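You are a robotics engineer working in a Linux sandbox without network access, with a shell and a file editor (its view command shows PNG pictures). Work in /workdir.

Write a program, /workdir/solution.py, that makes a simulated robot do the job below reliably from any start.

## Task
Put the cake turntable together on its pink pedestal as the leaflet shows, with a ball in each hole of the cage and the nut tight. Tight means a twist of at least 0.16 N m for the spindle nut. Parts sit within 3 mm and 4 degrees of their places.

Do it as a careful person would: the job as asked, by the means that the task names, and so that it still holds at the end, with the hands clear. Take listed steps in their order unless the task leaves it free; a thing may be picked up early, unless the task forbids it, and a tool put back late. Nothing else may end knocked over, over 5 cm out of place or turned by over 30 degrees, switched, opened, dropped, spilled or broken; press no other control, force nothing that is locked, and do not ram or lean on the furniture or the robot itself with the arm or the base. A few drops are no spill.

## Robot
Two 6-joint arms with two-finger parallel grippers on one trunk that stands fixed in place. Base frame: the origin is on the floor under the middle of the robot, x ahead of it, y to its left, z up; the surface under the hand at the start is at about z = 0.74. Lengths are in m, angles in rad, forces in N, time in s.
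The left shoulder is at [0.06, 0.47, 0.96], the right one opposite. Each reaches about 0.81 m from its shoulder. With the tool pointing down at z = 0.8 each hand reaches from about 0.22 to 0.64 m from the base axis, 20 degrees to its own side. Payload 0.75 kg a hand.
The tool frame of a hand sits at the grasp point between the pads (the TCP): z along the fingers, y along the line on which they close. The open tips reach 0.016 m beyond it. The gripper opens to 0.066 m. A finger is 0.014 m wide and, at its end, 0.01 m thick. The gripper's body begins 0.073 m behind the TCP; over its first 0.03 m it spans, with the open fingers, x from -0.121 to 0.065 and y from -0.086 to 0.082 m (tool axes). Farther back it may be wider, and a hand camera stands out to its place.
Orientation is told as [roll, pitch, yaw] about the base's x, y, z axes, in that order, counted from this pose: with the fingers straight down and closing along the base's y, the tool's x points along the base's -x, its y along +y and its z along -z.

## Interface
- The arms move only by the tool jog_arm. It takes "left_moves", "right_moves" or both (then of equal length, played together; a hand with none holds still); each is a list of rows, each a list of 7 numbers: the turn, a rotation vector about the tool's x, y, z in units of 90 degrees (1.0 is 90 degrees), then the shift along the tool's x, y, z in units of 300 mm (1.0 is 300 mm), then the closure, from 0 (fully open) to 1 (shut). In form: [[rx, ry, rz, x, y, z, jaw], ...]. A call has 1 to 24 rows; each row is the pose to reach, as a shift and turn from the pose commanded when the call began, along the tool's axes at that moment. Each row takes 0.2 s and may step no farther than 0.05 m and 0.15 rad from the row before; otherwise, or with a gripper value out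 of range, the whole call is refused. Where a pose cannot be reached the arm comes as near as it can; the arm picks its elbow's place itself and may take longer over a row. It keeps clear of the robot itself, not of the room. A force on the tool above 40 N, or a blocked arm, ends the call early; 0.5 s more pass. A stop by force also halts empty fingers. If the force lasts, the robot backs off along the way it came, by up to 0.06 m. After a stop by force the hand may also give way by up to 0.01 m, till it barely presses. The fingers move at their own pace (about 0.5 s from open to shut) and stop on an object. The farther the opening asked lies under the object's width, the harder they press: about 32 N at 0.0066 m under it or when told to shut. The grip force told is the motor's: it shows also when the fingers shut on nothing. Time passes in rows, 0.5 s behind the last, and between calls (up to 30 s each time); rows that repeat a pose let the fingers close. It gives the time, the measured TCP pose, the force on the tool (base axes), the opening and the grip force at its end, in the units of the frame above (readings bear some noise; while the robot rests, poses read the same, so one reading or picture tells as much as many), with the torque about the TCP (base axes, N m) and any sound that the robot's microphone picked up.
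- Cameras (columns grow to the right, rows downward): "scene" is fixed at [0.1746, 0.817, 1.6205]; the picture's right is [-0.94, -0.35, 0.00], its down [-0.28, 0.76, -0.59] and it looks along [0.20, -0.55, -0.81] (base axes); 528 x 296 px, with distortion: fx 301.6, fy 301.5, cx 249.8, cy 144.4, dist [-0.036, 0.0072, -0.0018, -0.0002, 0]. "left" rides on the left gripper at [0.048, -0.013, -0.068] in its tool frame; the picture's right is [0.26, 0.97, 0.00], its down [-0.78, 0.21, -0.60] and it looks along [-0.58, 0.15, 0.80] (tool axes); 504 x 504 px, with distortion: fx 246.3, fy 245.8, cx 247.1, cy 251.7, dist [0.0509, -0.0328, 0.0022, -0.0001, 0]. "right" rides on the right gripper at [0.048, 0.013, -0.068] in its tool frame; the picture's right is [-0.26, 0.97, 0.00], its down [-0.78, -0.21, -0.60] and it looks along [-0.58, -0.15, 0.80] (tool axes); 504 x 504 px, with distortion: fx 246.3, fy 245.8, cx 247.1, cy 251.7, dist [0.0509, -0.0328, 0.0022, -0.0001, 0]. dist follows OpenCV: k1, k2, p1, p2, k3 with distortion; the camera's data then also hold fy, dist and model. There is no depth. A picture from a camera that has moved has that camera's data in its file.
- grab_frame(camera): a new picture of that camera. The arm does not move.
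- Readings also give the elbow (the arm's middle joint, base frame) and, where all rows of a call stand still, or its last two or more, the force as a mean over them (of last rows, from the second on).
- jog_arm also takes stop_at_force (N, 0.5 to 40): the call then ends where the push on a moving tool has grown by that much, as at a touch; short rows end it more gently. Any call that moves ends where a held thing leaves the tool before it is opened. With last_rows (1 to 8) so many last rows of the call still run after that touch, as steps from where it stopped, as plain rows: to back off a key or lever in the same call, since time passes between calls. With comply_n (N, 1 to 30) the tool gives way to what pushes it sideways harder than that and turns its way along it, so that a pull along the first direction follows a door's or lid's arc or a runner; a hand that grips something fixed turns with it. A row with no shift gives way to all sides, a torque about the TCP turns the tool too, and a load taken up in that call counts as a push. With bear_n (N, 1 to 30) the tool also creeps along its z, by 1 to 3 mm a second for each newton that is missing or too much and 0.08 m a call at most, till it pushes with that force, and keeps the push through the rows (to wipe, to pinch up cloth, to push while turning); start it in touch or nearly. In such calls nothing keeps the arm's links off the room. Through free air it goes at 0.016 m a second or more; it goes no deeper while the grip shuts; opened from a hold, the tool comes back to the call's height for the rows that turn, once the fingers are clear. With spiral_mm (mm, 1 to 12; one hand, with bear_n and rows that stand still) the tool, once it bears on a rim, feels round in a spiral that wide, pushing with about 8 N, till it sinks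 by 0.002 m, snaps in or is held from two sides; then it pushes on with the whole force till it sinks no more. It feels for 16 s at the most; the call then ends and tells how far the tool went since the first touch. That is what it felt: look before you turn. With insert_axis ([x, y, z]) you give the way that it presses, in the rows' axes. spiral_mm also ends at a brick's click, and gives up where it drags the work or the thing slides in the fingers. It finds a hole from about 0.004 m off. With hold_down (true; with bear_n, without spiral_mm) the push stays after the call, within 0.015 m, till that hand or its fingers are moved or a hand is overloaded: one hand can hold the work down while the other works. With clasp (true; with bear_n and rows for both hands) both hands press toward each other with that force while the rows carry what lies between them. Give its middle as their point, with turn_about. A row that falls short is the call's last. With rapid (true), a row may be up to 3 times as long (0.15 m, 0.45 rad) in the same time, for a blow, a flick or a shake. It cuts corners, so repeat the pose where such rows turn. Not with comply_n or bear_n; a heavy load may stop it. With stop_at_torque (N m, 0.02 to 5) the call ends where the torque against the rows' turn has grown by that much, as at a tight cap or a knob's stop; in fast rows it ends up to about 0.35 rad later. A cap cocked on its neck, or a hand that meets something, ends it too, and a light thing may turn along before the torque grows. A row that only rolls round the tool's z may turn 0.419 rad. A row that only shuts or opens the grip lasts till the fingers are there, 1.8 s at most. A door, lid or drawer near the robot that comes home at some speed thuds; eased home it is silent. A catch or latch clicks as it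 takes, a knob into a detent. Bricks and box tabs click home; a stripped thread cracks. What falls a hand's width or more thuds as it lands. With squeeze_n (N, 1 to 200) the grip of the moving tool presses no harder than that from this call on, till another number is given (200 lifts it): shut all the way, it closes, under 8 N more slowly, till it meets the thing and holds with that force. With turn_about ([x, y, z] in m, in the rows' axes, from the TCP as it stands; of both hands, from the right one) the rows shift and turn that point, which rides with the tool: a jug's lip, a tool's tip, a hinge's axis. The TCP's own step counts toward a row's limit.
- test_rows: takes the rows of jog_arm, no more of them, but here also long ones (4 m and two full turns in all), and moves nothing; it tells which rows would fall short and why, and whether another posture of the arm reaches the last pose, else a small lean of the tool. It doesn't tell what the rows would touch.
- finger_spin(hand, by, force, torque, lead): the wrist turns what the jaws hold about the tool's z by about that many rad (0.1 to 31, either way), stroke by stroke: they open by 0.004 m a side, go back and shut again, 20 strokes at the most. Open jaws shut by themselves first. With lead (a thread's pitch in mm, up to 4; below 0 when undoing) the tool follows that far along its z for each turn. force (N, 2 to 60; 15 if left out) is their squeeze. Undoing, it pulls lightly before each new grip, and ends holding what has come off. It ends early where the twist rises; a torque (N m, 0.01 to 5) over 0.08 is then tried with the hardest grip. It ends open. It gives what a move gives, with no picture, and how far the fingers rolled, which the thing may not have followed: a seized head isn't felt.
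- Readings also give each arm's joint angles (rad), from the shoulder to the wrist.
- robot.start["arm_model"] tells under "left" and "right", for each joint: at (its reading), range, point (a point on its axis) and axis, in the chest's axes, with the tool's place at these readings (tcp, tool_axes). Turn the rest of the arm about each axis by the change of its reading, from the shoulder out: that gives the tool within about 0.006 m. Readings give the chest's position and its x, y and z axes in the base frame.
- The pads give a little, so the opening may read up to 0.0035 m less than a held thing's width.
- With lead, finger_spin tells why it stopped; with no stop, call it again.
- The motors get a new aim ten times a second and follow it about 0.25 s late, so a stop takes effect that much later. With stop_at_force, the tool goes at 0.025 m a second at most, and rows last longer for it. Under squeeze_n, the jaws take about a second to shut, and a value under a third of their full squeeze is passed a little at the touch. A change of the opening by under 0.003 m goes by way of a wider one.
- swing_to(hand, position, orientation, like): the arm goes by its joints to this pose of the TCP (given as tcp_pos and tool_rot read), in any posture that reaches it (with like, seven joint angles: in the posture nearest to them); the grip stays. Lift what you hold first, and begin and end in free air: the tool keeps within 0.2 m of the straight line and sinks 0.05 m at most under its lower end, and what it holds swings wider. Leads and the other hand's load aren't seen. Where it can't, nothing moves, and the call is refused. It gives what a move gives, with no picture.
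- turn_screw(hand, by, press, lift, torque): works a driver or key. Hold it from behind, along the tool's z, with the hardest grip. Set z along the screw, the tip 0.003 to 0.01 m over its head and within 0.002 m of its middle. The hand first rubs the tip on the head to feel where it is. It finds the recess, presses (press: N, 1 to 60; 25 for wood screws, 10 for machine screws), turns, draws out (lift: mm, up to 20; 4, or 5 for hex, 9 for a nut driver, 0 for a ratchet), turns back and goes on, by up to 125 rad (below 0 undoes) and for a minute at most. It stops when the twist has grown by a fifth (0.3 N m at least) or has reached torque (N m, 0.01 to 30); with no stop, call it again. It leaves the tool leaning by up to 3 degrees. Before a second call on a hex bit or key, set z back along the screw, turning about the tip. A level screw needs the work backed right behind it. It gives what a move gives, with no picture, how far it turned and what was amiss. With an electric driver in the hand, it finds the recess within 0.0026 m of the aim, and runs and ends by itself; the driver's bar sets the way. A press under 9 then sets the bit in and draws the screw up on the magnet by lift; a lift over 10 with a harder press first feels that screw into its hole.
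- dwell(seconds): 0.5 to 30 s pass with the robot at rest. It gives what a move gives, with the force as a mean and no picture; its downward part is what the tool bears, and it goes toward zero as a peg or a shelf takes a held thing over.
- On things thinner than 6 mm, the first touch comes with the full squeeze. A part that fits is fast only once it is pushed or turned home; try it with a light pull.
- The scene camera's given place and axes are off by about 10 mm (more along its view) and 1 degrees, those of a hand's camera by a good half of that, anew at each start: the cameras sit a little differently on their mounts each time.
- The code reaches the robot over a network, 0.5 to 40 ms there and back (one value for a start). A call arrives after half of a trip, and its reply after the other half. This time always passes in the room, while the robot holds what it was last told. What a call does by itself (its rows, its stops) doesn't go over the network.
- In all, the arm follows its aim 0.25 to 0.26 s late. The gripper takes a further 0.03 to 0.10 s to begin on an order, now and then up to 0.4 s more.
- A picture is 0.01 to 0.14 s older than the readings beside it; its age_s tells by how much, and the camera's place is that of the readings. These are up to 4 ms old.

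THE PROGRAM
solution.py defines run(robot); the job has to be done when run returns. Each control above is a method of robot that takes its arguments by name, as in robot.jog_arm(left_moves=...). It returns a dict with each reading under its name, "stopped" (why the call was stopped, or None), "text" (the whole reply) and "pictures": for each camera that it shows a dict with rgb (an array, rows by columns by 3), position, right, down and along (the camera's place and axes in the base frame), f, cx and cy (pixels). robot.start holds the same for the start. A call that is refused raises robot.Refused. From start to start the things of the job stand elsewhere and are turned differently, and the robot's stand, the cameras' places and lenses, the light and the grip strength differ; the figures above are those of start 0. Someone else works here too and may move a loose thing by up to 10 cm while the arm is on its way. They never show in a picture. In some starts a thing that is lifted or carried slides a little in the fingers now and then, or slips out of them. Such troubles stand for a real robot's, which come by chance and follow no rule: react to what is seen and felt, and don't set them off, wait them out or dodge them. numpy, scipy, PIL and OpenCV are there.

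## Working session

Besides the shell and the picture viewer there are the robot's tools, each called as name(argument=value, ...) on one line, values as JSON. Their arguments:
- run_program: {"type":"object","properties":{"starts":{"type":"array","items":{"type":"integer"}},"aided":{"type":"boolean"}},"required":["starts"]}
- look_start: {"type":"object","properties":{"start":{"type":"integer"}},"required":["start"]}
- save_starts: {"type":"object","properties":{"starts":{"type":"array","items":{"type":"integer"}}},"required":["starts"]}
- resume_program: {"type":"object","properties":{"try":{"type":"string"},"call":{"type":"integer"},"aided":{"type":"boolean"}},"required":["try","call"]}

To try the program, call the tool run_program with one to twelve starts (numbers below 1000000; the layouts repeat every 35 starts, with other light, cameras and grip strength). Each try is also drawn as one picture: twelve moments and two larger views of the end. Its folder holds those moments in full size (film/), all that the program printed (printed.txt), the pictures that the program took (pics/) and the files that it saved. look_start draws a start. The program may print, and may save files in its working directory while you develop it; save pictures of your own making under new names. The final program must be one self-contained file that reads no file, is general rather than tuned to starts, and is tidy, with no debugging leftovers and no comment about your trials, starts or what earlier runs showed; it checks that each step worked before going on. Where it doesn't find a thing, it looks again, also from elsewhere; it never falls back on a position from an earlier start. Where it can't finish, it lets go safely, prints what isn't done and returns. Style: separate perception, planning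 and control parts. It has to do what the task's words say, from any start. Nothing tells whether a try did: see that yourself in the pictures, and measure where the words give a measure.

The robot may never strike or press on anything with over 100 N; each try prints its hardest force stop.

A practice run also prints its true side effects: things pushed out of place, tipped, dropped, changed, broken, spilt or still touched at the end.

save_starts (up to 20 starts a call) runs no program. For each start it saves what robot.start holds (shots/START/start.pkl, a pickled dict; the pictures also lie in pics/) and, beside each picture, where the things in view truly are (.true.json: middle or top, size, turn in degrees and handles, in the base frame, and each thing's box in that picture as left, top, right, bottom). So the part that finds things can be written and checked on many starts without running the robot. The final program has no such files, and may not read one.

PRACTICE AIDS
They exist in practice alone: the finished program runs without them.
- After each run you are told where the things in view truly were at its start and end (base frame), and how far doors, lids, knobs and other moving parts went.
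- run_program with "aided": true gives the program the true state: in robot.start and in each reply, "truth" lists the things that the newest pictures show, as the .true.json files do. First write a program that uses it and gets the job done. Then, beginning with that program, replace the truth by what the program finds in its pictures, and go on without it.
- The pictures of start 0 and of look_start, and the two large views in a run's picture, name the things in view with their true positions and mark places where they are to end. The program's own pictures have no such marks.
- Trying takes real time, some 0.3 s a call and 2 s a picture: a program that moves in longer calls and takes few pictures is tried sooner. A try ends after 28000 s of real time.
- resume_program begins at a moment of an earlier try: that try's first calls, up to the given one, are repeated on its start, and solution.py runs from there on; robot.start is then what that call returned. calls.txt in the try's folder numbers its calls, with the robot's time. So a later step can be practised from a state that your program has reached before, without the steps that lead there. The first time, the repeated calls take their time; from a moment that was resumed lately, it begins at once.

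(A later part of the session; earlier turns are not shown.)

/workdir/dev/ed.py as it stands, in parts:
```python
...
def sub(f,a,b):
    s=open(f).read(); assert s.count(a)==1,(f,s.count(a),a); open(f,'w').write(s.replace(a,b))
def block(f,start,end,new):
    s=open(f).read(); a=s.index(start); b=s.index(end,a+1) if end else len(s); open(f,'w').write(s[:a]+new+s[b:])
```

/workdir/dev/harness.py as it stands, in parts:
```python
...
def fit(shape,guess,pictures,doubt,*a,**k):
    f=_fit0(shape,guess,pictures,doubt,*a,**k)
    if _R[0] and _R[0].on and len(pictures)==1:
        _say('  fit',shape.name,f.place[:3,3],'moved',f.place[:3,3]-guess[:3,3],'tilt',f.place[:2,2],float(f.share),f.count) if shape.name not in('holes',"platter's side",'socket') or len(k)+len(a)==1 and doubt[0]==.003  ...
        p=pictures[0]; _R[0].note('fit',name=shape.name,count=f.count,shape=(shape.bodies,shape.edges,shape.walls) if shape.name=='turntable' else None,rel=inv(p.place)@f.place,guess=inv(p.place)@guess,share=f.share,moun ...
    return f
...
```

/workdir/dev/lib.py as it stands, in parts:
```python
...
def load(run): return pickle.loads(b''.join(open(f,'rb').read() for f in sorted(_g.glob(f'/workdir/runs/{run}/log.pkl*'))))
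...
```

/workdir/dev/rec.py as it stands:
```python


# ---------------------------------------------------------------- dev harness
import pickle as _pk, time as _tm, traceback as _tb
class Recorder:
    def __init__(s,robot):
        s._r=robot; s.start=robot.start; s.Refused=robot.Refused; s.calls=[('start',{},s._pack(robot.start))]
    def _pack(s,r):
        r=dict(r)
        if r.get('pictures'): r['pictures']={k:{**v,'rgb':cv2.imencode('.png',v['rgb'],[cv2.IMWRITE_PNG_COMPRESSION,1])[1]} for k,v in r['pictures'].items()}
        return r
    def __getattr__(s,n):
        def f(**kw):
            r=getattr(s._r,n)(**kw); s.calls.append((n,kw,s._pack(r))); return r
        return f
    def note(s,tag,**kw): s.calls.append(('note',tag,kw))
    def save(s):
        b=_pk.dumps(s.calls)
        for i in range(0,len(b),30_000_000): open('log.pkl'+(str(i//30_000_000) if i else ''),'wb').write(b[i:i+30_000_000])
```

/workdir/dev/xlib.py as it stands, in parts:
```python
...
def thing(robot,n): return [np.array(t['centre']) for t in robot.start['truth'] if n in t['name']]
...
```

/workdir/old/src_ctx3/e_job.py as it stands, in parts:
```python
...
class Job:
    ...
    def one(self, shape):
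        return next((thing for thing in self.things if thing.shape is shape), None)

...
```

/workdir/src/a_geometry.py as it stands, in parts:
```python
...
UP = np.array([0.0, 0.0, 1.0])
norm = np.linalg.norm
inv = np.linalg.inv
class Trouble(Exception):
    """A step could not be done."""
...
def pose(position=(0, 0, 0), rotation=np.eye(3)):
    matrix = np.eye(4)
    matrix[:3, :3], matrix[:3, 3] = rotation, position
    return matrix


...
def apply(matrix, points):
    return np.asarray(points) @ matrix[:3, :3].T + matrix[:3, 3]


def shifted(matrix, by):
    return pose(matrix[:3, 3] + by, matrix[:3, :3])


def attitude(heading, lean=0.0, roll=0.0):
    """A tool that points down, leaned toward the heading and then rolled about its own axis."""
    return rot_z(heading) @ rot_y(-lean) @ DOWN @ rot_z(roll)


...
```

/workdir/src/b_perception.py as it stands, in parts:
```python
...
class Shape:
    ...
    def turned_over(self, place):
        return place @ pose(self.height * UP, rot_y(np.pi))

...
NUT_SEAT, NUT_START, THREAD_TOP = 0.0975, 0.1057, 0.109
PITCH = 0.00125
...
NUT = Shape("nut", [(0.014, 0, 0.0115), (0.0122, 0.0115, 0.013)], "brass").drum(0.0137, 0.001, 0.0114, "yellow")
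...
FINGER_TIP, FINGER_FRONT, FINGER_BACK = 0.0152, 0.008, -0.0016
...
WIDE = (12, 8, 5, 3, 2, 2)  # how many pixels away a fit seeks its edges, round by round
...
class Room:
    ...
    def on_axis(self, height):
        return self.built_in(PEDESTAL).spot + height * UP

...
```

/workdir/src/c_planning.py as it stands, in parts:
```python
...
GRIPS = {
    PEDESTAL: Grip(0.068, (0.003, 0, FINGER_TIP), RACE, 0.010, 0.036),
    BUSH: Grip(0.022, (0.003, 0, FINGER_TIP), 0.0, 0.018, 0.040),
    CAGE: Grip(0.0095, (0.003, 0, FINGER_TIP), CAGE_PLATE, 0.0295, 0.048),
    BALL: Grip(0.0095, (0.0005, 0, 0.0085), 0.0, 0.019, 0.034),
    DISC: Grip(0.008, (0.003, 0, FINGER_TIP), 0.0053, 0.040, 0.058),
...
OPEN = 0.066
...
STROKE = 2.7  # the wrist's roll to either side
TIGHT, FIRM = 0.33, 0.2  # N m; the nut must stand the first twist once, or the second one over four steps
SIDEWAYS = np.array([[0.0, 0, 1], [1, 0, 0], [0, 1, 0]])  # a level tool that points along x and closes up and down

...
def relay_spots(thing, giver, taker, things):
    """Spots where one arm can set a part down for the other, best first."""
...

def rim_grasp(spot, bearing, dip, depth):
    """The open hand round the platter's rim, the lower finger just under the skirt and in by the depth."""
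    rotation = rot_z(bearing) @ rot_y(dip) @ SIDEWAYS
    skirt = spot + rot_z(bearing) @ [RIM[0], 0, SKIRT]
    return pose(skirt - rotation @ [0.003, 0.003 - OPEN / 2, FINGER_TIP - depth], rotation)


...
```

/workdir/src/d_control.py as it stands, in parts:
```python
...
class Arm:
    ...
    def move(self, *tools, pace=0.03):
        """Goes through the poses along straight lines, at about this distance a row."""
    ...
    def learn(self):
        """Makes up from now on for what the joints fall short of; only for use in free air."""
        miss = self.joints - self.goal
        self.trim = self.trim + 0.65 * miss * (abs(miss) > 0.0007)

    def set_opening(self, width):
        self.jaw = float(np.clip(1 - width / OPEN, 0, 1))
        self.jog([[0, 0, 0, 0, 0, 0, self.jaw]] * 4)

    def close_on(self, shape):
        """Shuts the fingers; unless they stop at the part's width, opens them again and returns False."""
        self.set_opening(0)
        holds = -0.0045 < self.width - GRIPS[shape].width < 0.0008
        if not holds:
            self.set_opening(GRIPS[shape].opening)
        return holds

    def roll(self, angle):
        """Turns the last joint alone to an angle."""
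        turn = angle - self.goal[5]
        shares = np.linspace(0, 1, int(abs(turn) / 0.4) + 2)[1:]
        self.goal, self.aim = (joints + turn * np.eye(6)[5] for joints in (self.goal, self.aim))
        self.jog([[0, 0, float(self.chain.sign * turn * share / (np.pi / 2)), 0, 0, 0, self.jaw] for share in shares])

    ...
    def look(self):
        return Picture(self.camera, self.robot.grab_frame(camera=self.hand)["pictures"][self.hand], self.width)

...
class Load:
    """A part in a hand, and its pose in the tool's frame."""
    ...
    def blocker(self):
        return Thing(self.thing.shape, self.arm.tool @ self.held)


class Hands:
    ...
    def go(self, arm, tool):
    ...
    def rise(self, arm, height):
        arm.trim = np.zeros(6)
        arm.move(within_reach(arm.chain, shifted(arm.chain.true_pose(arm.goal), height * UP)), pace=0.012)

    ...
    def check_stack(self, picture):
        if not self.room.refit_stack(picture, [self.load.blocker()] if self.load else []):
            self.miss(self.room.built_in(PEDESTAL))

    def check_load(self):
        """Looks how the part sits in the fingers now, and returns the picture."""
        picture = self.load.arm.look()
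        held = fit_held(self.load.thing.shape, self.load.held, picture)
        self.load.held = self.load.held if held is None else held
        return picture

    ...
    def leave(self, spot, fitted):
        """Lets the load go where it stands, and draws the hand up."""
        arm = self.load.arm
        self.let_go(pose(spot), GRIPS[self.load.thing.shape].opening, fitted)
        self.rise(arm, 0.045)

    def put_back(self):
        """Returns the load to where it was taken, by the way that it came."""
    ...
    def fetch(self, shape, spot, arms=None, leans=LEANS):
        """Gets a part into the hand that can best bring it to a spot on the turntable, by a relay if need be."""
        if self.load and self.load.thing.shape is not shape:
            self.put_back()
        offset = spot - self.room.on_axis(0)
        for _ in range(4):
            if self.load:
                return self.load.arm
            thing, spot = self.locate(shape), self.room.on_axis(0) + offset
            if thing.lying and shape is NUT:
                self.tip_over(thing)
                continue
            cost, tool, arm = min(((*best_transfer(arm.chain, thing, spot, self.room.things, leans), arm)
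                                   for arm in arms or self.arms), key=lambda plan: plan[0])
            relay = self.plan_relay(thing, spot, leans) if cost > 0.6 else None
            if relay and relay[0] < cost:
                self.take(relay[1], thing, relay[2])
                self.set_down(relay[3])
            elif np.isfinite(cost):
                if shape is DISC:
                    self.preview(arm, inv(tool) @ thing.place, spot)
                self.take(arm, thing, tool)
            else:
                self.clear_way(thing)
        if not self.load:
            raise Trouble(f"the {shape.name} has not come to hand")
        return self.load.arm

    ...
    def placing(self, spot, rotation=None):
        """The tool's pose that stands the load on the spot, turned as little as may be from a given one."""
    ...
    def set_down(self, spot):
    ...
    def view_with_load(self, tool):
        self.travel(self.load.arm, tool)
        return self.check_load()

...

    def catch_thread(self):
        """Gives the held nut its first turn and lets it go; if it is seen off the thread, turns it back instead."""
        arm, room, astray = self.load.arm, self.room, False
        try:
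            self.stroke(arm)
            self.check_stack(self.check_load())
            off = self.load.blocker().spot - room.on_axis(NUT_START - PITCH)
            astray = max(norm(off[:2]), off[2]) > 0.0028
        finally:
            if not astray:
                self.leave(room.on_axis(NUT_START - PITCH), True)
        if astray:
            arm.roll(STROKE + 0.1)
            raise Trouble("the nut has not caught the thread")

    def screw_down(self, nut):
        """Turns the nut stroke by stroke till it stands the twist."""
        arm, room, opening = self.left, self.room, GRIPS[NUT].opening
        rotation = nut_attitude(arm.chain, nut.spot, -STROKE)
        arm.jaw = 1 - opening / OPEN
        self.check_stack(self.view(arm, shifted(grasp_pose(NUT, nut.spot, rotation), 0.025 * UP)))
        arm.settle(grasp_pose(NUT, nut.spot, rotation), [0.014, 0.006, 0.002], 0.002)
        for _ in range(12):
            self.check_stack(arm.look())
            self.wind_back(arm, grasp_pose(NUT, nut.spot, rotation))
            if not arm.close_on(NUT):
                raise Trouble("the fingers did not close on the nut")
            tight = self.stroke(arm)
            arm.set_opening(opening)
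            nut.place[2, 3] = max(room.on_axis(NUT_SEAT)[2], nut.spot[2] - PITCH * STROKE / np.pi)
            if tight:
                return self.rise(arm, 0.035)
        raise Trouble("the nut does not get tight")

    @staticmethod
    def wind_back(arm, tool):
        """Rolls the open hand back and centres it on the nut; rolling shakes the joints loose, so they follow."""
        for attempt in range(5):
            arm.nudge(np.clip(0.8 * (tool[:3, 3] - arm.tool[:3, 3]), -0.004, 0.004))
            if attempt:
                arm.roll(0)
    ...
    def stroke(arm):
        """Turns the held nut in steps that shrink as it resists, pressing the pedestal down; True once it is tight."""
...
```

```bash
cd /workdir; sed -n 420,747p src/b_perception.py; cat dev/x_nut.py; cat dev/mk.sh; cat dev/ed.py
```

```text
    logs, light = np.log(colours), np.log(colours.mean(-1))
    blue, core = logs[..., 2] - logs[..., 0], np.sort(light[:, :3].reshape(len(spots), -1))
    peak = core[:, -3:].mean(1)

    def line_through(rings):
        return rings.max(1).reshape(-1, 2, 8).min(1).max(1)

    glint = np.minimum(peak - np.maximum(core[:, :24].mean(1), np.sort(light[:, 3])[:, -5]), 0.6)
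    closed = np.log(np.sort(norm(np.diff(logs[:, 1:6], axis=1), axis=-1).sum(1))[:, :3].mean(1) + 0.05)
    lone = np.clip(peak - line_through(light[:, 4:6]), -0.2, 0.5)
    grey = np.clip(blue[:, :3].mean((1, 2)) - line_through(blue[:, 5:]), -0.2, 0.4)
    tinted = np.minimum(abs(logs[:, :3] @ [-0.5, 1, -0.5]).mean((1, 2)), 0.2)
    shade = np.clip(np.median(light[:, 5:], (1, 2)) - np.median(light[:, 3:5], (1, 2)), -0.3, 0.2)
    score = 0.4 * glint + 0.37 * closed + 1.15 * lone + 0.65 * grey - 5.5 * tinted + shade + 0.04
    if np.median(norm(spots - picture.place[:3, 3], axis=1)) < 0.18:
        rim = np.log(sample(picture.layer("colour"), ball_rings(picture, spots, (0.9, 1.05, 1.2), 32)) + 8)
        steps = norm(np.diff(rim, axis=1), axis=-1)
        score = 0.4 * score + 0.8 * np.clip(10 * steps[:, 0] - 15 * steps[:, 1], -0.3, 1).mean(1)
    return np.maximum(score, 0), picture.clear(pixels).mean((1, 2)) ** 3


def roughness(picture, spot):
    """How mottled a pocket looks: a ball mirrors the room, the bare race is plain. None if it is hidden."""
    pixels = ball_rings(picture, spot[None] - 0.002 * UP, (0.15, 0.3, 0.45, 0.6), 16).reshape(-1, 2)
    colours = sample(picture.layer("colour"), pixels)
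    steel = colours[:, 1] < 1.15 * np.maximum(colours[:, 0], colours[:, 2])
    if not picture.clear(pixels).all() or steel.sum() < 25:
        return None
    light, plane = np.log(colours[steel].mean(1) + 8), np.c_[pixels - pixels.mean(0), np.ones(len(pixels))][steel]
    return np.median(abs(light - plane @ np.linalg.lstsq(plane, light, rcond=None)[0]))


def votes(shape, picture, middles, rotation, things):
    """For each place of a part's middle: how like it the picture looks there, and how much that counts."""
    place, (scores, counts) = picture.place, np.zeros((2, len(middles)))
    ranges = norm(middles - place[:3, 3], axis=1)
    pixels = picture.camera.project(apply(inv(place), middles))
    keep = np.flatnonzero((abs(pixels - picture.camera.centre) < 290).all(1) & (ranges < 0.52))
    if shape.hint:
        keep = keep[picture.clear(pixels[keep])]
    for thing in things:
        keep = keep[~thing.hides(middles[keep], place[:3, 3])]
    counts[keep] = 1 / np.maximum(ranges[keep], 0.2) ** 2
    if shape.hint:
        keep = keep[sample(picture.layer(shape.hint), pixels[keep]) > 0.5]
    likeness = ball_likeness if shape.sphere else outline_likeness
    for some in (keep[first:first + 3000] for first in range(0, len(keep), 3000)):
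        scores[some], showing = likeness(shape, picture, middles[some] - shape.height / 2 * rotation[:, 2], rotation)
        counts[some] *= showing * (showing > 0.4)
    return scores * (counts > 0), counts


def search(shape, pictures, level, things=(), around=None, least=0.25, rotation=np.eye(3)):
    """Places where the pictures together show such a part, as (score, pose), best first.

    The level is the height of the part's lowest point; around is a middle and how far from it to look."""
    low, high = WORK_AREA if around is None else (around[0][:2] - around[1], around[0][:2] + around[1])
    step = 0.008 if shape.radius > 0.03 else 0.002 if (high - low).max() > 0.05 else 0.001
    level += shape.height / 2 if rotation[2, 2] > 0.5 else shape.radius
    grid = np.stack(np.meshgrid(*map(np.arange, low, high, [step] * 2), level), -1)[:, :, 0]
    free = grid[..., 0] > STAND[0]
    for thing in things:
        free &= thing.distance(grid) > 0.6 * min(shape.radius, shape.height / 2)
    scores, (total, weights) = np.zeros(free.shape), np.zeros((2, free.sum()))
    for picture in pictures:
        scores[free], counts = votes(shape, picture, grid[free], rotation, things)
        if shape.hint and len(pictures) > 1:  # the pictures may disagree by some millimetres
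            scores = cv2.dilate(scores, cv2.getStructuringElement(cv2.MORPH_ELLIPSE, (5, 5))) * free
        total, weights = total + scores[free] * counts, weights + counts
    spots, scores, found = grid[free] - shape.height / 2 * rotation[:, 2], total / (weights + 2), []
    while len(found) < 12 and len(spots) and scores.max() > least:
        near = norm(spots - spots[scores.argmax()], axis=1) < 1.7 * shape.radius + 0.003
        crest = np.maximum(scores - 0.8 * scores.max(), 0) * near
        found.append((scores.max(), pose(crest @ spots / crest.sum(), rotation)))
        scores[near] = -1
    return found


def calibrate_mount(camera, pictures):
    """Finds where the camera sits on the hand from the outline of the open fingers."""
    still = copy.copy(pictures[0])
    still.raw = np.sort([picture.raw for picture in pictures], 0)[len(pictures) * 3 // 4]
    shape, camera.mount = fingers_shape(still.width), camera.told
    offsets = itertools.product(0.008 * np.arange(-2, 3), 0.006 * np.arange(-2, 3), (0, 0.012, -0.012))
    fits = [fit(shape, still.tool @ pose(offset), [still], [0.008] * 6, (30, 20, 12, 7, 4, 3, 2, 2))
            for offset in offsets]
    best = max(fits, key=lambda found: found.count)
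    camera.mount = camera.by_fingers = inv(best.place) @ still.tool @ camera.told
    return best


def sight(shape, picture, level):
    """A large part in one picture, fitted so loosely that the arm's errors do not matter; or None."""
    best = None
    for _, guess in search(shape, [picture], level)[:2]:
        found = fit(shape, guess, [picture], [0.02, 0.02, 0.015, 0.07, 0.07, 1e-4], WIDE)
        fair = found.place[2, 2] > 0.98 and abs(found.place[2, 3] - level) < 0.04
        if fair and found.share > 0.72 and found.count > 55 and (best is None or found.count > best.count):
            best = found
    return best


def calibrate_arms(cameras, sightings, levels, slack=0.0006):
    """Finds the joints' errors that make all sightings of the large parts agree.

    A sighting is a picture, a shape, its pose in the camera's frame, and the weight of that pose.
    Returns where the parts stand.
    """
    size = 18 * len(cameras)
    shapes = list(dict.fromkeys(shape for _, shape, _, _ in sightings))
    spots = [np.median([(picture.place @ seen)[:3, 3] for picture, other, seen, _ in sightings if other is shape], 0)
             for shape in shapes]
    start = np.r_[np.zeros(size), np.ravel([[*spot[:2], levels[shape][0]] for shape, spot in zip(shapes, spots)])]
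    doubt = np.r_[np.tile(np.repeat([0.01, 0.045, 0.003, 0.005, slack, 0.002], 3), len(cameras)),
                  np.ravel([[0.1, 0.1, levels[shape][1]] for shape in shapes])]
    noise = np.diag(np.square([0.0003, 0.0003, 0.0004, 0.003, 0.003]))
    whiten = [inv(np.linalg.cholesky(inv(weight[:5, :5] + np.eye(5)) + noise)) for *_, weight in sightings]
    backs = [inv(seen) for _, _, seen, _ in sightings]

    def misses(values):
        arms = dict(zip(cameras, values[:size].reshape(-1, 18)))
        places, views, rows = values[size:].reshape(-1, 3), {}, []
        for (picture, shape, _, _), back, scale in zip(sightings, backs, whiten):
            if picture not in views:
                camera, own = picture.camera, arms[picture.camera]
                views[picture] = inv(camera.chain.true_pose(picture.joints, own[:12]) @ twist(own[12:]) @ camera.by_fingers)
            error = back @ views[picture]
            rows.append(scale @ np.r_[apply(error, places[shapes.index(shape)]), -error[1, 2], error[0, 2]])
        return np.array(rows)

    values, trust = start, np.ones(len(sightings))
    for limit in (40, 12, 5, 3):
        values = least_squares(lambda x: np.r_[(misses(x) * trust[:, None]).ravel(), (x - start) / doubt], values,
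                               x_scale=doubt, method="lm", max_nfev=3 * len(values)).x
        bad = norm(misses(values), axis=1)
        trust = 1 / (1 + (bad / limit) ** 2)
    for camera, own in zip(cameras, values[:size].reshape(-1, 18)):
        camera.chain.errors, camera.mount = own[:12], twist(own[12:]) @ camera.by_fingers
    return dict(zip(shapes, values[size:].reshape(-1, 3)))


def floor_at(spot, things):
    """The height of the table or tray under a spot."""
    trays = [thing for thing in things if thing.shape is TRAY]
    on_tray = any((abs(apply(inv(tray.place), spot)[:2]) < TRAY_HALF).all() for tray in trays)
    return TABLE + TRAY_FLOOR * on_tray


def slipped_poses(shape, held):
    """Poses that a part may have taken between the fingers: it can slide out, and the platter can droop and swing."""
    slides = (0, 0.005, 0.01, 0.015)
    if shape in (BALL, NUT):  # these are too short to slide far
        return []
    if shape is not PLATTER:
        return [shifted(held, slide) for slide in itertools.product((0, -0.005, 0.005), [0], slides)]
    pinch, changes = pose(RIM), np.arange(-0.05, 0.5, 0.05) - np.arcsin(held[2, 2])
    turns = [pinch @ pose(rotation=rot_y(change) @ rot_z(swing)) @ inv(pinch) @ pose(rotation=rot_z(-swing))
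             for change in changes for swing in (-0.07, 0, 0.07)]
    return [shifted(held, slide * UP) @ turn for slide in slides for turn in turns]


def fit_held(shape, held, picture):
    """A part's pose between the fingers, or None if the picture does not show it there."""
    def rated(guess):
        if shape is PLATTER:  # its socket tells the right fit from the near ones
            found = fit(PLATTER_SIDE, picture.tool @ guess, [picture], [0.005] * 3 + [0.06, 0.06, 1e-4], WIDE)
            return 0.75 * found.share + 0.25 * fit(SOCKET, found.place, [picture], [1e-5] * 6, (2,)).share, found.place
        tilt = 1e-4 if shape is BALL else 0.06
        found = fit(shape, picture.tool @ guess, [picture], [0.002, 0.002, 0.002, tilt, tilt, 1e-4], WIDE)
        return found.share, found.place

    score, place = rated(held)
    if score < 0.78:
        score, place = max([(score + 0.08, place), *map(rated, slipped_poses(shape, held))], key=lambda pair: pair[0])
    return inv(picture.tool) @ place if score > 0.53 else None


class Room:
    """The things on the table, as the pictures have shown them."""

    LANDMARKS = {PEDESTAL: (TABLE, 0.0003), CAGE: (TABLE + TRAY_FLOOR, 0.002), DISC: (TABLE + TRAY_FLOOR, 0.002),
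                 PLATTER: (TABLE + 0.017, 0.02)}  # the height of each one's foot, and how sure that is
    LIKENESS = {BALL: 0.46, BUSH: 0.56, NUT: 0.56}  # the least score that makes a spot worth a visit

    def __init__(self):
        self.things, self.sightings, self.false_spots = [], [], []
        self.filled = [False] * len(POCKETS)

    def loose(self, shape):
        return [thing for thing in self.things if thing.shape is shape and not thing.fitted]

    def built_in(self, shape):
        return next((thing for thing in self.things if thing.shape is shape and thing.fitted), None)

    def besides(self, *things):
        return [thing for thing in self.things if thing not in things]

    def on_axis(self, height):
        return self.built_in(PEDESTAL).spot + height * UP

    def pocket(self, index):
        return apply(self.built_in(CAGE).place, POCKETS[index])

    def note_landmarks(self, pictures):
        for picture, (shape, (level, _)) in itertools.product(pictures, self.LANDMARKS.items()):
            found = sight(shape, picture, level)
            if found:
                self.sightings.append((picture, shape, inv(picture.place) @ found.place, found.weight))

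    def sighted(self, shape):
        """Roughly where a landmark has been seen, or None."""
        spots = [(picture.place @ seen)[:3, 3] for picture, other, seen, _ in self.sightings if other is shape]
        return np.median(spots, 0) if spots else None

    def furnish(self, cameras, pictures):
        """Calibrates the arms on the landmarks, then finds all the rest in the pictures."""
        spots = calibrate_arms(cameras, self.sightings, self.LANDMARKS)
        self.things = [Thing(shape, pose(spot), shape is PEDESTAL) for shape, spot in spots.items()]
        for shape, count, around in ((LEAFLET, 1, (np.array([0.7, 0.2]), np.array([0.2, 0.4]))), (TRAY, 2, None)):
            for _, guess in search(shape, pictures, TABLE, around=around, least=0.45)[:count]:
                found = fit(shape, guess, pictures, [0.01, 0.01, 1e-4, 1e-4, 1e-4, 0.05], blockers=self.things)
                self.things.append(Thing(shape, found.place))
        for shape in (PLATTER, DISC, CAGE, BUSH, NUT):
            if not self.loose(shape):
                self.find(shape, pictures)
        for tray, platter in itertools.product(self.loose(TRAY), self.loose(PLATTER)):
            if norm(tray.spot - platter.spot) < 0.2:
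                self.things.append(Thing(POST, tray.place @ pose(POST_SPOT)))
        self.find(BALL, pictures, most=len(POCKETS))

    def find(self, shape, pictures, around=None, most=1, fallen=False):
        """Searches the pictures for loose parts of a kind; a brass one that has fallen may lie on its side."""
        others = [thing for thing in self.things if not (shape is PLATTER and thing.shape is POST)]
        stances = [(TABLE + 0.002, np.eye(3))] + [(TABLE + 0.03, np.eye(3))] * (shape is PLATTER)
        if fallen and shape in (BUSH, NUT):
            stances += [(TABLE + 0.002, rot_z(turn) @ rot_y(np.pi / 2)) for turn in np.arange(12) * np.pi / 12]
        least = self.LIKENESS.get(shape, 0.4)

        def doubts(place):
            return (place[2, 2] < 0.5) + sum(norm(place[:3, 3] - spot) < 0.01 for spot in self.false_spots)

        options = [(score - 0.09 * doubts(place), place) for level, rotation in stances
                   for score, place in search(shape, pictures, level, others, around, least, rotation)]
        for score, place in sorted(options, key=lambda option: -option[0])[:most]:
            if shape.radius > 0.03:
                found = fit(shape, place, pictures, [0.006, 0.006, 0.004, 0.02, 0.02, 1e-4], blockers=others)
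                place, score = found.place, score * (found.share > 0.2)
            else:
                place[2, 3] += floor_at(place[:3, 3], self.things) - TABLE - 0.002
            if score > least:
                self.things.append(Thing(shape, place))

    def refit(self, thing, picture, height_doubt=0.001):
        """Measures a part anew from close by; False if it is not there."""
        shape, place, reaches = thing.shape, thing.place, WIDE
        doubt = [0.003, 0.003, height_doubt, 10 * height_doubt, 10 * height_doubt, 1e-4]
        if thing.lying:
            doubt = [height_doubt, 0.004, 0.004, 0.15, 1e-3, 1e-4]
        elif shape.radius < 0.03:
            reaches = (5, 3, 2, 2)
            if not thing.fitted:
                spots = search(shape, [picture], thing.spot[2], around=(thing.spot, 0.012), least=0.38)
                if not spots:
                    return False
                place = spots[0][1]
        if shape is not BALL:
            found = fit(shape, place, [picture], doubt, reaches, self.besides(thing))
            if found.share < 0.45 or found.count < 10:
                return False
            place = found.place
        thing.place = place
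        return True

    def stack_shape(self, from_side=False):
        """The turntable as far as it is built: its base and the topmost wide part show best.

        Seen from the side, with the platter in the hand, little shows but the hub and the nut."""
        stack = [(thing.shape, thing.spot[2] - self.on_axis(0)[2]) for thing in self.things
                 if thing.fitted and thing.shape is not BALL]
        shape = Shape("turntable", [(radius, bottom + lift, top + lift)
                                    for part, lift in stack for radius, bottom, top in part.bodies])
        part, lift = max((item for item in stack if item[0].radius > 0.03), key=lambda item: item[1])
        if from_side:
            shape.add(HUB, DISC_SEAT).add(NUT, NUT_SEAT)
        return shape.add(part) if part is PEDESTAL else shape.add(BASE).add(part, lift)

    def move_stack(self, spot):
        shift = spot - self.on_axis(0)
        for thing in self.things:
            if thing.fitted:
                thing.place = shifted(thing.place, shift)

    def refit_stack(self, picture, blockers=()):
        """Measures the turntable anew if enough of it shows; False if it is plainly not where it was."""
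        others = [thing for thing in self.things if not thing.fitted or thing.shape is BALL] + list(blockers)
        shape = self.stack_shape(any(blocker.shape is PLATTER for blocker in blockers))
        found = fit(shape, pose(self.on_axis(0)), [picture], [0.003, 0.003, 0.0015, 0.01, 0.01, 1e-4], WIDE, others)
        if found.count >= 20 and found.share > 0.45:
            self.move_stack(apply(found.place, HUB_TOP * UP) - HUB_TOP * UP)
        return found.share > 0.25 or found.visible < 30

    def find_stack(self, pictures):
        shape = self.stack_shape()
        for _, guess in search(shape, pictures, TABLE, around=(self.on_axis(0), 0.15), least=0.3)[:1]:
            self.move_stack(fit(shape, guess, pictures, [0.006, 0.006, 0.001, 0.005, 0.005, 1e-4]).place[:3, 3])

    def inspect_cage(self, picture, blockers=(), margin=0.05):
        """Finds how the cage is turned and which of its pockets hold a ball; False if it does not show.

        What is known of a pocket stands unless the picture goes against it by the margin."""
        cage, eye = self.built_in(CAGE), picture.place[:3, 3]
        balls = [thing for thing in self.things if thing.shape is BALL and thing.fitted]
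        blockers = [self.built_in(BUSH), self.built_in(PEDESTAL), *blockers]
        fits = [fit(CAGE_HOLES, pose(cage.spot, cage.place[:3, :3] @ rot_z(turn)), [picture],
                    [0.003, 0.003, 0.001, 0.01, 0.01, 0.08], blockers=blockers) for turn in np.arange(-3, 4) * 0.15]
        found = max(fits, key=lambda option: option.count)
        if found.share < 0.45 or found.count < 30:
            return False
        self.move_stack(found.place[:3, 3] - RACE * UP)
        cage.place = pose(cage.spot, rot_z(np.arctan2(found.place[1, 0], found.place[0, 0])))
        for index in range(len(POCKETS)):
            rough = roughness(picture, self.pocket(index))
            core = self.pocket(index) + 0.008 * UP + 0.005 * compass(6)
            if rough is not None and not any(blocker.hides(core, eye).any() for blocker in blockers):
                self.filled[index] = bool(rough > 0.13 + (-margin if self.filled[index] else margin))
        self.things = self.besides(*balls) + [Thing(BALL, pose(self.pocket(index)), True)
                                              for index in np.flatnonzero(self.filled)]
        return True
_load1=_load
def _load(f,robot):
    job=_load1(f,robot); H=job.hands; job.ncall=385
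    job.room.things=job.room.besides(*job.room.loose(NUT)); H.last_seen[NUT]=np.array([.348,.59,.8])
    for a in H.arms: a.read(robot.start); a.jaw=1-a.width/OPEN; a.anchor()
    return job
#!/bin/bash
# dev/mk.sh [LAST] [RUN CK] [extra file]
cd /workdir; R=None; [ -n "$2" ] && [ "$2" != "-" ] && R="('$2',$3)"
(cat src/*.py dev/rec.py; echo "RESUME=$R; LAST=${1:-99}"; cat dev/harness.py; [ -n "$4" ] && cat $4) > solution.py
cd /tmp && python3 -c "import sys; sys.path.insert(0,'/workdir'); import solution"; date +%T
G,P,C,D,J=['/workdir/src/'+x for x in ('a_geometry.py','b_perception.py','c_planning.py','d_control.py','e_job.py')]
def sub(f,a,b):
    s=open(f).read(); assert s.count(a)==1,(f,s.count(a),a); open(f,'w').write(s.replace(a,b))
def block(f,start,end,new):
    s=open(f).read(); a=s.index(start); b=s.index(end,a+1) if end else len(s); open(f,'w').write(s[:a]+new+s[b:])
```

```bash
cd /workdir; export OMP_NUM_THREADS=1 OPENBLAS_NUM_THREADS=1; cp -r src old/src_ctx11; cat > /tmp/e1.py <<'EOF'
from ed import *
sub(C,'''SIDEWAYS = np.array(''','''OFFERING = pose([0.42, 0.0, 1.0], attitude(-np.pi / 2, np.pi / 2, -np.pi / 2))  # the left hand, held out to the right
SIDEWAYS = np.array(''')
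sub(C,'''def rim_grasp(spot, bearing''','''def receiving(nut, back):
    """The right hand facing the offered nut from a distance, its fingers crosswise to those of the left one."""
    rotation = attitude(np.pi / 2, np.pi / 2, np.pi)
    return pose(apply(nut, GRIPS[NUT].height * UP), rotation) @ pose([0, 0, -FINGER_TIP - back])


def rim_grasp(spot, bearing''')
sub(D,'''        if self.load and self.load.thing.shape is not shape:
            self.put_back()
''','''        arms = arms or self.arms
        if self.load and (self.load.thing.shape is not shape or self.load.arm not in arms):
            self.put_back()
''')
sub(D,'''for arm in arms or self.arms), key''','''for arm in arms), key''')
block(D,'''    def catch_thread(self):''','''    def screw_down(''','''    def catch_thread(self):
        """Gives the held nut its first turn and lets it go; if it is seen off the thread, turns it back instead.

        The thread takes the nut one way up only; the other way up, it slides down the spindle."""
        arm, room, astray = self.load.arm, self.room, False
        try:
            self.stroke(arm)
            self.check_stack(self.check_load())
            off = self.load.blocker().spot - room.on_axis(NUT_START - PITCH)
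            upside_down = off[2] < -0.005
            astray = upside_down or max(norm(off[:2]), off[2]) > 0.0028
        finally:
            if not astray:
                self.leave(room.on_axis(NUT_START - PITCH), True)
        if astray:
            arm.roll(STROKE + 0.1)
            if upside_down:
                self.rise(arm, 0.05)
                self.turn_nut_over()
            raise Trouble("the nut has not caught the thread")

    def turn_nut_over(self):
        """Passes the nut to the right hand, which takes it by its other face and sets it down."""
        giver, taker, nut = self.left, self.right, self.load.thing
        spot = relay_spots(nut, taker.chain, giver.chain, self.room.things)[0]
        self.view_with_load(OFFERING)
        place = NUT.turned_over(self.load.blocker().place)
        taker.jaw = 1 - GRIPS[NUT].opening / OPEN
        self.go(taker, receiving(place, 0.1))
        try:
            for back in (0.05, 0.025, 0.012):
                taker.move(receiving(place, back), pace=0.008)
                taker.learn()
                place = fit(NUT, place, [taker.look()], [0.005] * 3 + [0.02, 0.02, 1e-4], WIDE).place
            taker.move(receiving(place, 0), pace=0.004)
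            if not taker.close_on(NUT):
                raise Trouble("the right hand has missed the nut")
            nut.place, self.load = pose(spot), Load(taker, nut, inv(taker.tool) @ place, [], [])
            giver.set_opening(GRIPS[NUT].opening)
        finally:
            for arm in (giver, taker):
                arm.move(arm.tool @ pose([0, 0, -0.06]), pace=0.008)
        self.load.way = [shifted(self.placing(spot), rise * UP) for rise in (0.04, 0, 0.04)]
        self.set_down(spot)

''')
EOF
PYTHONPATH=dev:$PYTHONPATH python3 /tmp/e1.py; cat dev/harness.py; dev/mk.sh 99 037_start224 12 dev/x_nut.py
```

```text
import io as _io, sys as _sys
_SH={v.name:v for v in list(globals().values()) if isinstance(v,Shape)}
class _P(_pk.Pickler):
    def persistent_id(s,o):
        if isinstance(o,Shape) and _SH.get(o.name) is o: return 'S'+o.name
        if isinstance(o,Recorder): return 'robot'
        if isinstance(o,type) and globals().get(o.__name__) is o and o.__module__==Job.__module__: return 'C'+o.__name__
def _dump(job,f):
    job.room.sightings=[]
    for a in job.hands.arms: a.reply={k:v for k,v in a.reply.items() if k!='pictures'}
    _P(open(f,'wb')).dump(job)
def _load(f,robot):
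    class U(_pk.Unpickler):
        def persistent_load(s,i): return robot if i=='robot' else _SH[i[1:]] if i[0]=='S' else globals()[i[1:]]
    return U(open(f,'rb')).load()
_LOG=open('dev.txt','w') if 'runs' in __import__('os').getcwd() or 1 else None
_R=[None]
def _say(*a):
    r=_R[0]; n=r.base+sum(c[0]!='note' for c in r.calls)-1 if r else 0
    print(n,*[np.round(x*1e3,1).tolist() if isinstance(x,np.ndarray) else round(x,3) if isinstance(x,float) else x for x in a],file=_LOG,flush=True)
_fit0=fit
def fit(shape,guess,pictures,doubt,*a,**k):
    f=_fit0(shape,guess,pictures,doubt,*a,**k)
    if _R[0] and _R[0].on and len(pictures)==1:
        _say('  fit',shape.name,f.place[:3,3],'moved',f.place[:3,3]-guess[:3,3],'tilt',f.place[:2,2],float(f.share),f.count) if shape.name not in('holes',"platter's side",'socket') or len(k)+len(a)==1 and doubt[0]==.003 else 0
        p=pictures[0]; _R[0].note('fit',name=shape.name,count=f.count,shape=(shape.bodies,shape.edges,shape.walls) if shape.name=='turntable' else None,rel=inv(p.place)@f.place,guess=inv(p.place)@guess,share=f.share,mount=p.camera.mount,gains=p.camera.gains,errors=p.camera.chain.errors,told=p.camera.told)
    return f
_move0=Arm.move
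def _move(s,*t,**k):
    r=_move0(s,*t,**k)
    if _R[0].on: _say(' ',s.hand[0],'move',t[-1][:3,3],'lean %.2f'%np.arccos(min(1,-t[-1][2,2])),'miss',s.tool[:3,3]-t[-1][:3,3],'w %.1f'%(s.width*1e3),r or '')
    return r
Arm.move=_move
_open0=Arm.set_opening
def _open(s,w,*a,**k):
    r=_open0(s,w,*a,**k); _say(' ',s.hand[0],'jaw',w,'w %.1f'%(s.width*1e3),s.reply[s.hand+'_grasp_force'],r or ''); return r
Arm.set_opening=_open
_held0=fit_held
def fit_held(shape,held,picture):
    h=_held0(shape,held,picture); _say('  held',shape.name,*((h[:3,3],h[:3,2],'at',(picture.tool@h)[:3,3],(picture.tool@h)[:2,2]) if h is not None else ['NONE'])); return h
_rough0=roughness
def roughness(p,s):
    r=_rough0(p,s); print(' r %s'%(r if r is None else round(r,2)),end='',file=_LOG); return r
_roll0=Arm.roll
def _roll(s,*a,**k):
    r=_roll0(s,*a,**k); _say('  roll %.3f -> %.3f wind %.2f'%(a[0],s.joints[5],s.wind_up),s.reply[s.hand+'_ft_torque'][2],s.tool[:3,3],'w %.1f'%(s.width*1e3),s.reply['stopped'] or ''); return r
_nudge0=Arm.nudge
def _nudge(s,by):
    _nudge0(s,by); _say('  nudge',by,s.tool[:3,3])
Arm.nudge=_nudge
Arm.roll=_roll
_print=print
def print(*a,**k):
    if 'file' not in k and a and str(a[0]).startswith('Trouble'): _say('!!',*a); _sys.exc_info()[0] in (Trouble,None) or _say(_tb.format_exc()); a=('[%d]'%(_R[0].base+sum(c[0]!='note' for c in _R[0].calls)-1),a[0][9:70]); k={'end':' '}
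    _print(*a,**k)
def run(robot):
    robot=_R[0]=Recorder(robot); robot.base=0; robot.on=False; first=0
    try:
        if RESUME:
            job=_load(f'/workdir/runs/{RESUME[0]}/ck{RESUME[1]}.pkl',robot); first=RESUME[1]+(RESUME[0]<'027'); job.hands.__dict__.setdefault('searches',0); robot.base=job.ncall
        else: job=Job(robot)
        for k,(name,step) in list(enumerate(job.steps()))[first:LAST]:
            job.ncall=robot.base+sum(c[0]!='note' for c in robot.calls)-1; robot.on=k>0
            _dump(job,f'ck{k}.pkl'); _say('STEP',k,name); t0=_tm.process_time(); ok=job.persist(step); _say('cpu',_tm.process_time()-t0)
            if k==0:
                for t in job.room.things: _say(t.shape.name,t.spot)
            if not ok: print('FAILED',k,name); break
        else:
            job.ncall=robot.base+sum(c[0]!='note' for c in robot.calls)-1; _dump(job,f'ck{k+1}.pkl'); _say('STEP',k+1); print('ok',k)
        if LAST>20: job.persist(job.withdraw)
    except Exception: print(_tb.format_exc()[-600:])
    robot.save()
22:56:35
```

resume_program(try="037_start224", call=387)

```text
start 224: the program ran to its end; ended at 3747 s after 3130 calls; force stops 0; side effects: none; picture: runs/039_start224/film.png
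truly, at the start (base frame, m): turntable pedestal middle [0.4, 0.291, 0.794], turned -169.0 degrees; brass bush middle [0.576, 0.292, 0.761], turned -58.0 degrees; ball cage middle [0.38, 0.01, 0.753], turned -90.0 degrees; steel ball middle [0.595, -0.132, 0.753], turned -63.0 degrees; steel ball middle [0.358, -0.131, 0.753], turned -93.0 degrees; steel ball middle [0.31, -0.166, 0.753], turned 21.0 degrees; steel ball middle [0.317, 0.152, 0.749], turned 17.0 degrees; steel ball middle [0.359, -0.226, 0.749], turned 6.0 degrees; bearing disc middle [0.54, 0.01, 0.754], turned -90.0 degrees; turntable platter middle [0.491, 0.584, 0.789], turned -87.0 degrees; spindle nut middle [0.293, 0.592, 0.75], turned 11.0 degrees; bearing tray middle [0.46, -0.045, 0.746], turned -90.0 degrees; turntable leaflet middle [0.745, 0.322, 0.873], turned -89.0 degrees
truly, at the end (base frame, m): turntable pedestal middle [0.417, 0.281, 0.794], turned -170.0 degrees; ball cage middle [0.418, 0.281, 0.804], turned -70.0 degrees; bearing disc middle [0.417, 0.281, 0.824], turned -37.0 degrees; turntable platter middle [0.491, 0.584, 0.789], turned -87.0 degrees; spindle nut middle [0.417, 0.281, 0.843], turned -166.0 degrees; platter tray middle [0.446, 0.581, 0.772], turned -87.0 degrees
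[822] the nut does not get tight. [1211] the nut does not get tight. [1587] the nut does not get tight. [1959] the nut does not get tight. [2338] the nut does not get tight. [2721] the nut does not get tight. [3124] the nut does not get tight. [3512] the nut does not get tight. FAILED 13 tightening the nut
```

```bash
cd /workdir; grep -n "STEP\|!!" runs/039_start224/dev.txt | head; awk '/STEP 12/,/STEP 13/' runs/039_start224/dev.txt | cut -c1-190 | tail -70
```

```text
1:387 STEP 12 starting the nut
64:443 STEP 13 tightening the nut
444:822 !! Trouble: the nut does not get tight.
834:1211 !! Trouble: the nut does not get tight.
1211:1587 !! Trouble: the nut does not get tight.
1584:1959 !! Trouble: the nut does not get tight.
1964:2338 !! Trouble: the nut does not get tight.
2348:2721 !! Trouble: the nut does not get tight.
2752:3124 !! Trouble: the nut does not get tight.
3141:3512 !! Trouble: the nut does not get tight.
387 STEP 12 starting the nut
388   l move [326.9, 611.9, 947.3] lean 0.18 miss [0.1, -0.3, 1.9] w 43.7 
390   l move [348.0, 590.0, 950.0] lean 0.00 miss [-1.2, -0.2, -1.8] w 43.7 
392   l move [348.7, 559.6, 947.3] lean 0.18 miss [1.0, 0.1, 2.7] w 43.7 
394   l move [333.5, 532.1, 817.2] lean 0.00 miss [-0.5, 1.5, 0.5] w 43.7 
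395   fit nut [332.2, 532.3, 743.9] moved [-0.3, -0.2, -0.1] tilt [-1.2, 0.0] 0.854 41
396   l move [332.2, 532.3, 787.1] lean 0.00 miss [-0.3, 0.8, -2.3] w 43.7 
397   fit nut [331.9, 532.2, 743.5] moved [-0.4, -0.1, -0.4] tilt [-2.5, -0.1] 0.75 36
398   l move [331.9, 532.2, 770.0] lean 0.00 miss [-1.2, -0.0, -0.5] w 43.7 
399   l move [331.9, 532.2, 761.7] lean 0.00 miss [-1.9, -0.9, -0.3] w 43.7 
400   l jaw 0 w 26.2 32.5 
401   l move [331.9, 532.2, 801.7] lean 0.00 miss [1.7, -0.2, 1.9] w 26.3 
403   l move [398.9, 291.0, 897.7] lean 0.00 miss [-1.6, 0.8, -0.8] w 26.2 
404   fit nut [396.2, 293.3, 877.3] moved [0.6, -0.1, -1.1] tilt [44.1, -10.4] 0.472 17
404   held nut [-2.0, -0.4, 19.0] [30.9, -22.8, -999.3] at [396.2, 293.3, 877.3] [44.1, -10.4]
404   fit turntable [398.2, 292.9, 741.2] moved [0.8, -0.0, 0.4] tilt [-0.7, -11.2] 0.908 89
405   l move [398.8, 290.1, 881.2] lean 0.00 miss [0.4, -1.0, -0.6] w 26.2 
406   fit nut [399.4, 289.9, 862.5] moved [0.6, -0.2, 0.9] tilt [59.1, -2.2] 0.5 18
406   held nut [-1.5, -0.8, 18.0] [38.4, -42.3, -998.4] at [399.4, 289.9, 862.5] [59.1, -2.2]
406   fit turntable [398.5, 292.7, 741.1] moved [0.4, 0.8, -0.2] tilt [-0.6, -8.8] 0.88 81
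407   l move [398.3, 290.2, 873.1] lean 0.00 miss [-0.5, -1.3, -0.9] w 26.2 
408   l move [398.3, 290.2, 870.1] lean 0.00 miss [-0.2, -0.6, 1.4] w 26.2 
409   l move [398.3, 290.2, 863.3] lean 0.00 miss [2.1, -2.0, 6.0] w 26.2 
410   l move [398.3, 290.2, 882.1] lean 0.00 miss [-2.5, 0.9, -0.2] w 26.2 
411   fit nut [395.7, 292.6, 863.6] moved [0.1, -0.2, 0.1] tilt [92.3, -53.0] 0.722 26
411   held nut [-1.2, -0.7, 17.9] [98.3, -41.6, -994.3] at [395.7, 292.6, 863.6] [92.3, -53.0]
411   fit turntable [398.3, 292.5, 741.3] moved [-0.1, 0.7, 0.2] tilt [-1.6, -4.5] 0.859 67
412   l move [397.8, 291.0, 873.2] lean 0.00 miss [-0.0, 0.8, -0.8] w 26.2 
413   l move [397.8, 291.0, 870.2] lean 0.00 miss [0.4, 0.6, 0.9] w 26.2 
414   l move [397.8, 291.0, 863.4] lean 0.00 miss [1.3, -1.2, 0.0] w 26.2 
415   nudge [-0.0, -0.0, -5.0] [399.6, 290.5, 861.5]
416   roll 2.396 -> 2.400 wind 0.03 -0.03 [399.1, 290.0, 860.3] w 26.2 
417   roll 2.126 -> 2.128 wind 0.01 -0.04 [398.2, 289.9, 859.8] w 26.2 
418   roll 1.856 -> 1.871 wind 0.11 0.1 [397.7, 289.7, 859.5] w 26.2 
419   roll 1.631 -> 1.641 wind 0.08 -0.01 [397.0, 290.0, 859.0] w 26.2 
420   roll 1.377 -> 1.388 wind 0.08 0.03 [397.0, 290.0, 859.0] w 26.2 
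421   roll 1.127 -> 1.133 wind 0.05 -0.01 [396.0, 290.6, 858.5] w 26.2 
422   roll 0.857 -> 0.869 wind 0.09 0.13 [396.4, 291.2, 858.5] w 26.2 
423   roll 0.616 -> 0.634 wind 0.13 0.14 [395.4, 291.9, 858.0] w 26.2 
424   roll 0.410 -> 0.424 wind 0.10 0.11 [395.6, 292.2, 858.0] w 26.2 
425   roll 0.178 -> 0.195 wind 0.13 0.14 [395.7, 292.9, 858.0] w 26.2 
426   roll -0.034 -> -0.028 wind 0.04 -0.02 [395.9, 293.3, 858.0] w 26.2 
427   roll -0.304 -> -0.290 wind 0.10 0.09 [396.2, 293.9, 858.0] w 26.2 
428   roll -0.534 -> -0.531 wind 0.02 -0.08 [396.5, 293.9, 858.0] w 26.2 
429   roll -0.804 -> -0.791 wind 0.10 0.07 [396.5, 293.9, 858.0] w 26.2 
430   roll -1.039 -> -1.033 wind 0.04 -0.07 [397.5, 294.1, 858.0] w 26.2 
431   roll -1.309 -> -1.300 wind 0.07 0.11 [397.8, 294.8, 858.0] w 26.2 
432   roll -1.570 -> -1.560 wind 0.08 0.08 [397.9, 294.9, 858.0] w 26.2 
433   roll -1.824 -> -1.810 wind 0.10 0.07 [398.2, 295.5, 857.3] w 26.2 
434   roll -2.055 -> -2.044 wind 0.08 0.1 [398.9, 294.4, 857.8] w 26.2 
435   roll -2.305 -> -2.290 wind 0.11 0.01 [399.3, 294.2, 857.8] w 26.2 
436   roll -2.529 -> -2.520 wind 0.06 0.0 [399.3, 293.3, 857.8] w 26.2 
437   roll -2.700 -> -2.691 wind 0.07 -0.03 [399.2, 293.2, 857.8] w 26.2 
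438   roll -2.691 -> -2.690 wind 0.01 0.07 [399.3, 293.3, 857.8] w 26.2 
439   nudge [0.0, 0.0, 4.0] [399.6, 293.2, 858.3]
440   fit nut [397.5, 293.8, 840.9] moved [-1.2, -0.1, 1.1] tilt [85.5, 55.4] 0.571 20
440   held nut [-2.4, -0.6, 16.8] [93.3, -54.2, -994.2] at [397.5, 293.8, 840.9] [85.5, 55.4]
440   fit turntable [398.1, 292.7, 741.0] moved [-0.1, 0.6, -0.2] tilt [-1.5, -2.2] 0.929 65
441   l jaw 0.044 w 44.2 0.1 
442   l move [397.8, 291.0, 907.4] lean 0.00 miss [-1.4, -0.5, 0.1] w 44.2 
443   fit turntable [398.5, 292.4, 741.2] moved [0.5, -0.1, 0.1] tilt [-1.1, -1.6] 0.954 104
443   fit nut [398.7, 293.5, 842.3] moved [0.3, 1.3, -3.3] tilt [-9.0, 12.7] 0.625 30
443 cpu 3.745
443 STEP 13 tightening the nut
```

```bash
cd /workdir; export OMP_NUM_THREADS=1 OPENBLAS_NUM_THREADS=1; cat dev/vf.py; grep -n "fit nut" runs/037_start223/dev.txt | head -5; grep -n "fit nut" runs/037_start225/dev.txt | head -3;  grep -n "fit nut" runs/037_start230/dev.txt | head -3
```

```text
# vf.py RUN:CALL[:W[:gamma]] ... -> view/a.png : pictures with the fits that followed
from off2 import *
SH={v.name:v for v in list(globals().values()) if isinstance(v,Shape)}
_C={}
def pics(run):
    if run in _C: return _C[run]
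    L=load(run); st=unpack(L[0][2]); out={}; n=-1; last=st; cur=None
    base=0
    try: base=int(open(f'/workdir/runs/{run}/dev.txt').readline().split()[0])
    except Exception: pass
    for name,kw,r in L:
        if name=='note':
            if cur is not None and kw=='fit': cur['fits'].append(r)
            continue
        n+=1
        if name=='grab_frame': cur=out[n+base]=dict(hand=kw['camera'],shot=r,last=last,fits=[])
        elif 'time' in r: last=r
    _C[run]=out; return out
def getpic(run,call):
    O=pics(run); e=O[call]; h=e['hand']; s=-1 if h=='left' else 1
    shot=unpack(e['shot'])['pictures'][h]
    cam=Camera(shot,Kinematics([.06,-.47*s,.96],s),np.delete(e['last'][h+'_joint angles'],2))
    f=e['fits'][0] if e['fits'] else next((x['fits'][0] for x in O.values() if x['fits'] and x['hand']==h),None)
    if f: cam.mount=cam.by_fingers=f['mount']; cam.gains=f['gains']; cam.chain.errors=f['errors']; cam.told=f['told']
    p=Picture(cam,shot,e['last'][h+'_width']); p.fits=[(SH[f['name']],p.place@f['rel'],f) for f in e['fits'] if f['name'] in SH]; p.truth=e['shot'].get('truth'); return p
if __name__=='__main__':
    ims=[]; size=int(__import__('os').environ.get('SZ',450))
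    for a in sys.argv[1:]:
        a=a.split(':'); p=getpic(a[0],int(a[1])); w=float(a[2]) if len(a)>2 else 504; g=float(a[3]) if len(a)>3 else .8
        c=(252,252) if w>=500 or not p.fits else px(p,p.fits[0][1][:3,3]+p.fits[0][0].height/2*UP)
        if len(a)>5: c=(float(a[4]),float(a[5]))
        items=[] if g<0 else [(s,pl,(0,255,0)) for s,pl,_ in p.fits]
        im=zoom(p,items,c,w,size,abs(g)); cv2.putText(im,a[0][-8:]+':'+a[1],(4,14),0,.45,(0,255,255)); ims.append(im)
    n=min(len(ims),int(__import__('os').environ.get('NC',3)))
    while len(ims)%n: ims.append(0*ims[0])
    cv2.imwrite('/workdir/view/a.png',np.vstack([np.hstack(ims[i:i+n]) for i in range(0,len(ims),n)]))
481:384   fit nut [334.3, 214.4, 740.4] moved [-0.3, 0.2, 0.4] tilt [-0.8, 1.2] 0.812 39
483:386   fit nut [334.4, 213.8, 741.1] moved [-0.3, 0.1, 0.6] tilt [-1.0, 1.5] 0.75 36
489:393   fit nut [535.0, 230.0, 879.9] moved [0.2, 0.4, -0.5] tilt [-0.8, 36.5] 0.636 21
493:395   fit nut [536.9, 228.7, 863.1] moved [-0.0, -0.3, 0.1] tilt [-9.4, 51.4] 0.667 22
526:426   fit nut [538.0, 231.1, 843.2] moved [0.1, 0.2, 0.8] tilt [-57.9, 29.6] 0.636 21
458:390   fit nut [332.4, 343.8, 739.9] moved [-0.2, 0.3, -0.1] tilt [-0.3, 1.6] 0.812 39
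460:392   fit nut [332.3, 344.0, 739.9] moved [-0.0, 0.3, -0.1] tilt [-1.7, 2.2] 0.812 39
466:399   fit nut [483.1, 279.8, 881.7] moved [0.1, 0.4, 0.4] tilt [-32.6, 52.3] 0.6 21
489:393   fit nut [323.7, 538.1, 740.0] moved [-1.3, -0.0, -0.0] tilt [-1.2, 0.1] 0.812 39
491:395   fit nut [323.7, 537.5, 739.8] moved [-0.9, -0.1, -0.2] tilt [-0.4, -0.5] 0.646 31
497:402   fit nut [516.2, 151.1, 879.7] moved [-0.6, 1.0, 0.5] tilt [40.1, -40.3] 0.588 20
```

```bash
cd /workdir/dev; export OMP_NUM_THREADS=1 OPENBLAS_NUM_THREADS=1; SZ=300 NC=4 python3 vf.py 039_start224:397:130:-0.9 037_start223:386:130:-0.9 037_start225:392:130:-0.9 037_start230:395:130:-0.9 039_start224:404:160:-0.9 037_start223:393:160:-0.9 037_start225:399:160:-0.9 037_start230:402:160:-0.9 039_start224:443:160:-0.9 039_start224:440:160:-0.9 037_start223:426:160:-0.9 037_start223:429:160:-0.9
```

```text
Traceback (most recent call last):
  File "/workdir/dev/vf.py", line 29, in <module>
    a=a.split(':'); p=getpic(a[0],int(a[1])); w=float(a[2]) if len(a)>2 else 504; g=float(a[3]) if len(a)>3 else .8
                      ~~~~~~^^^^^^^^^^^^^^^^
  File "/workdir/dev/vf.py", line 20, in getpic
    O=pics(run); e=O[call]; h=e['hand']; s=-1 if h=='left' else 1
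                   ~^^^^^^
KeyError: 404
```

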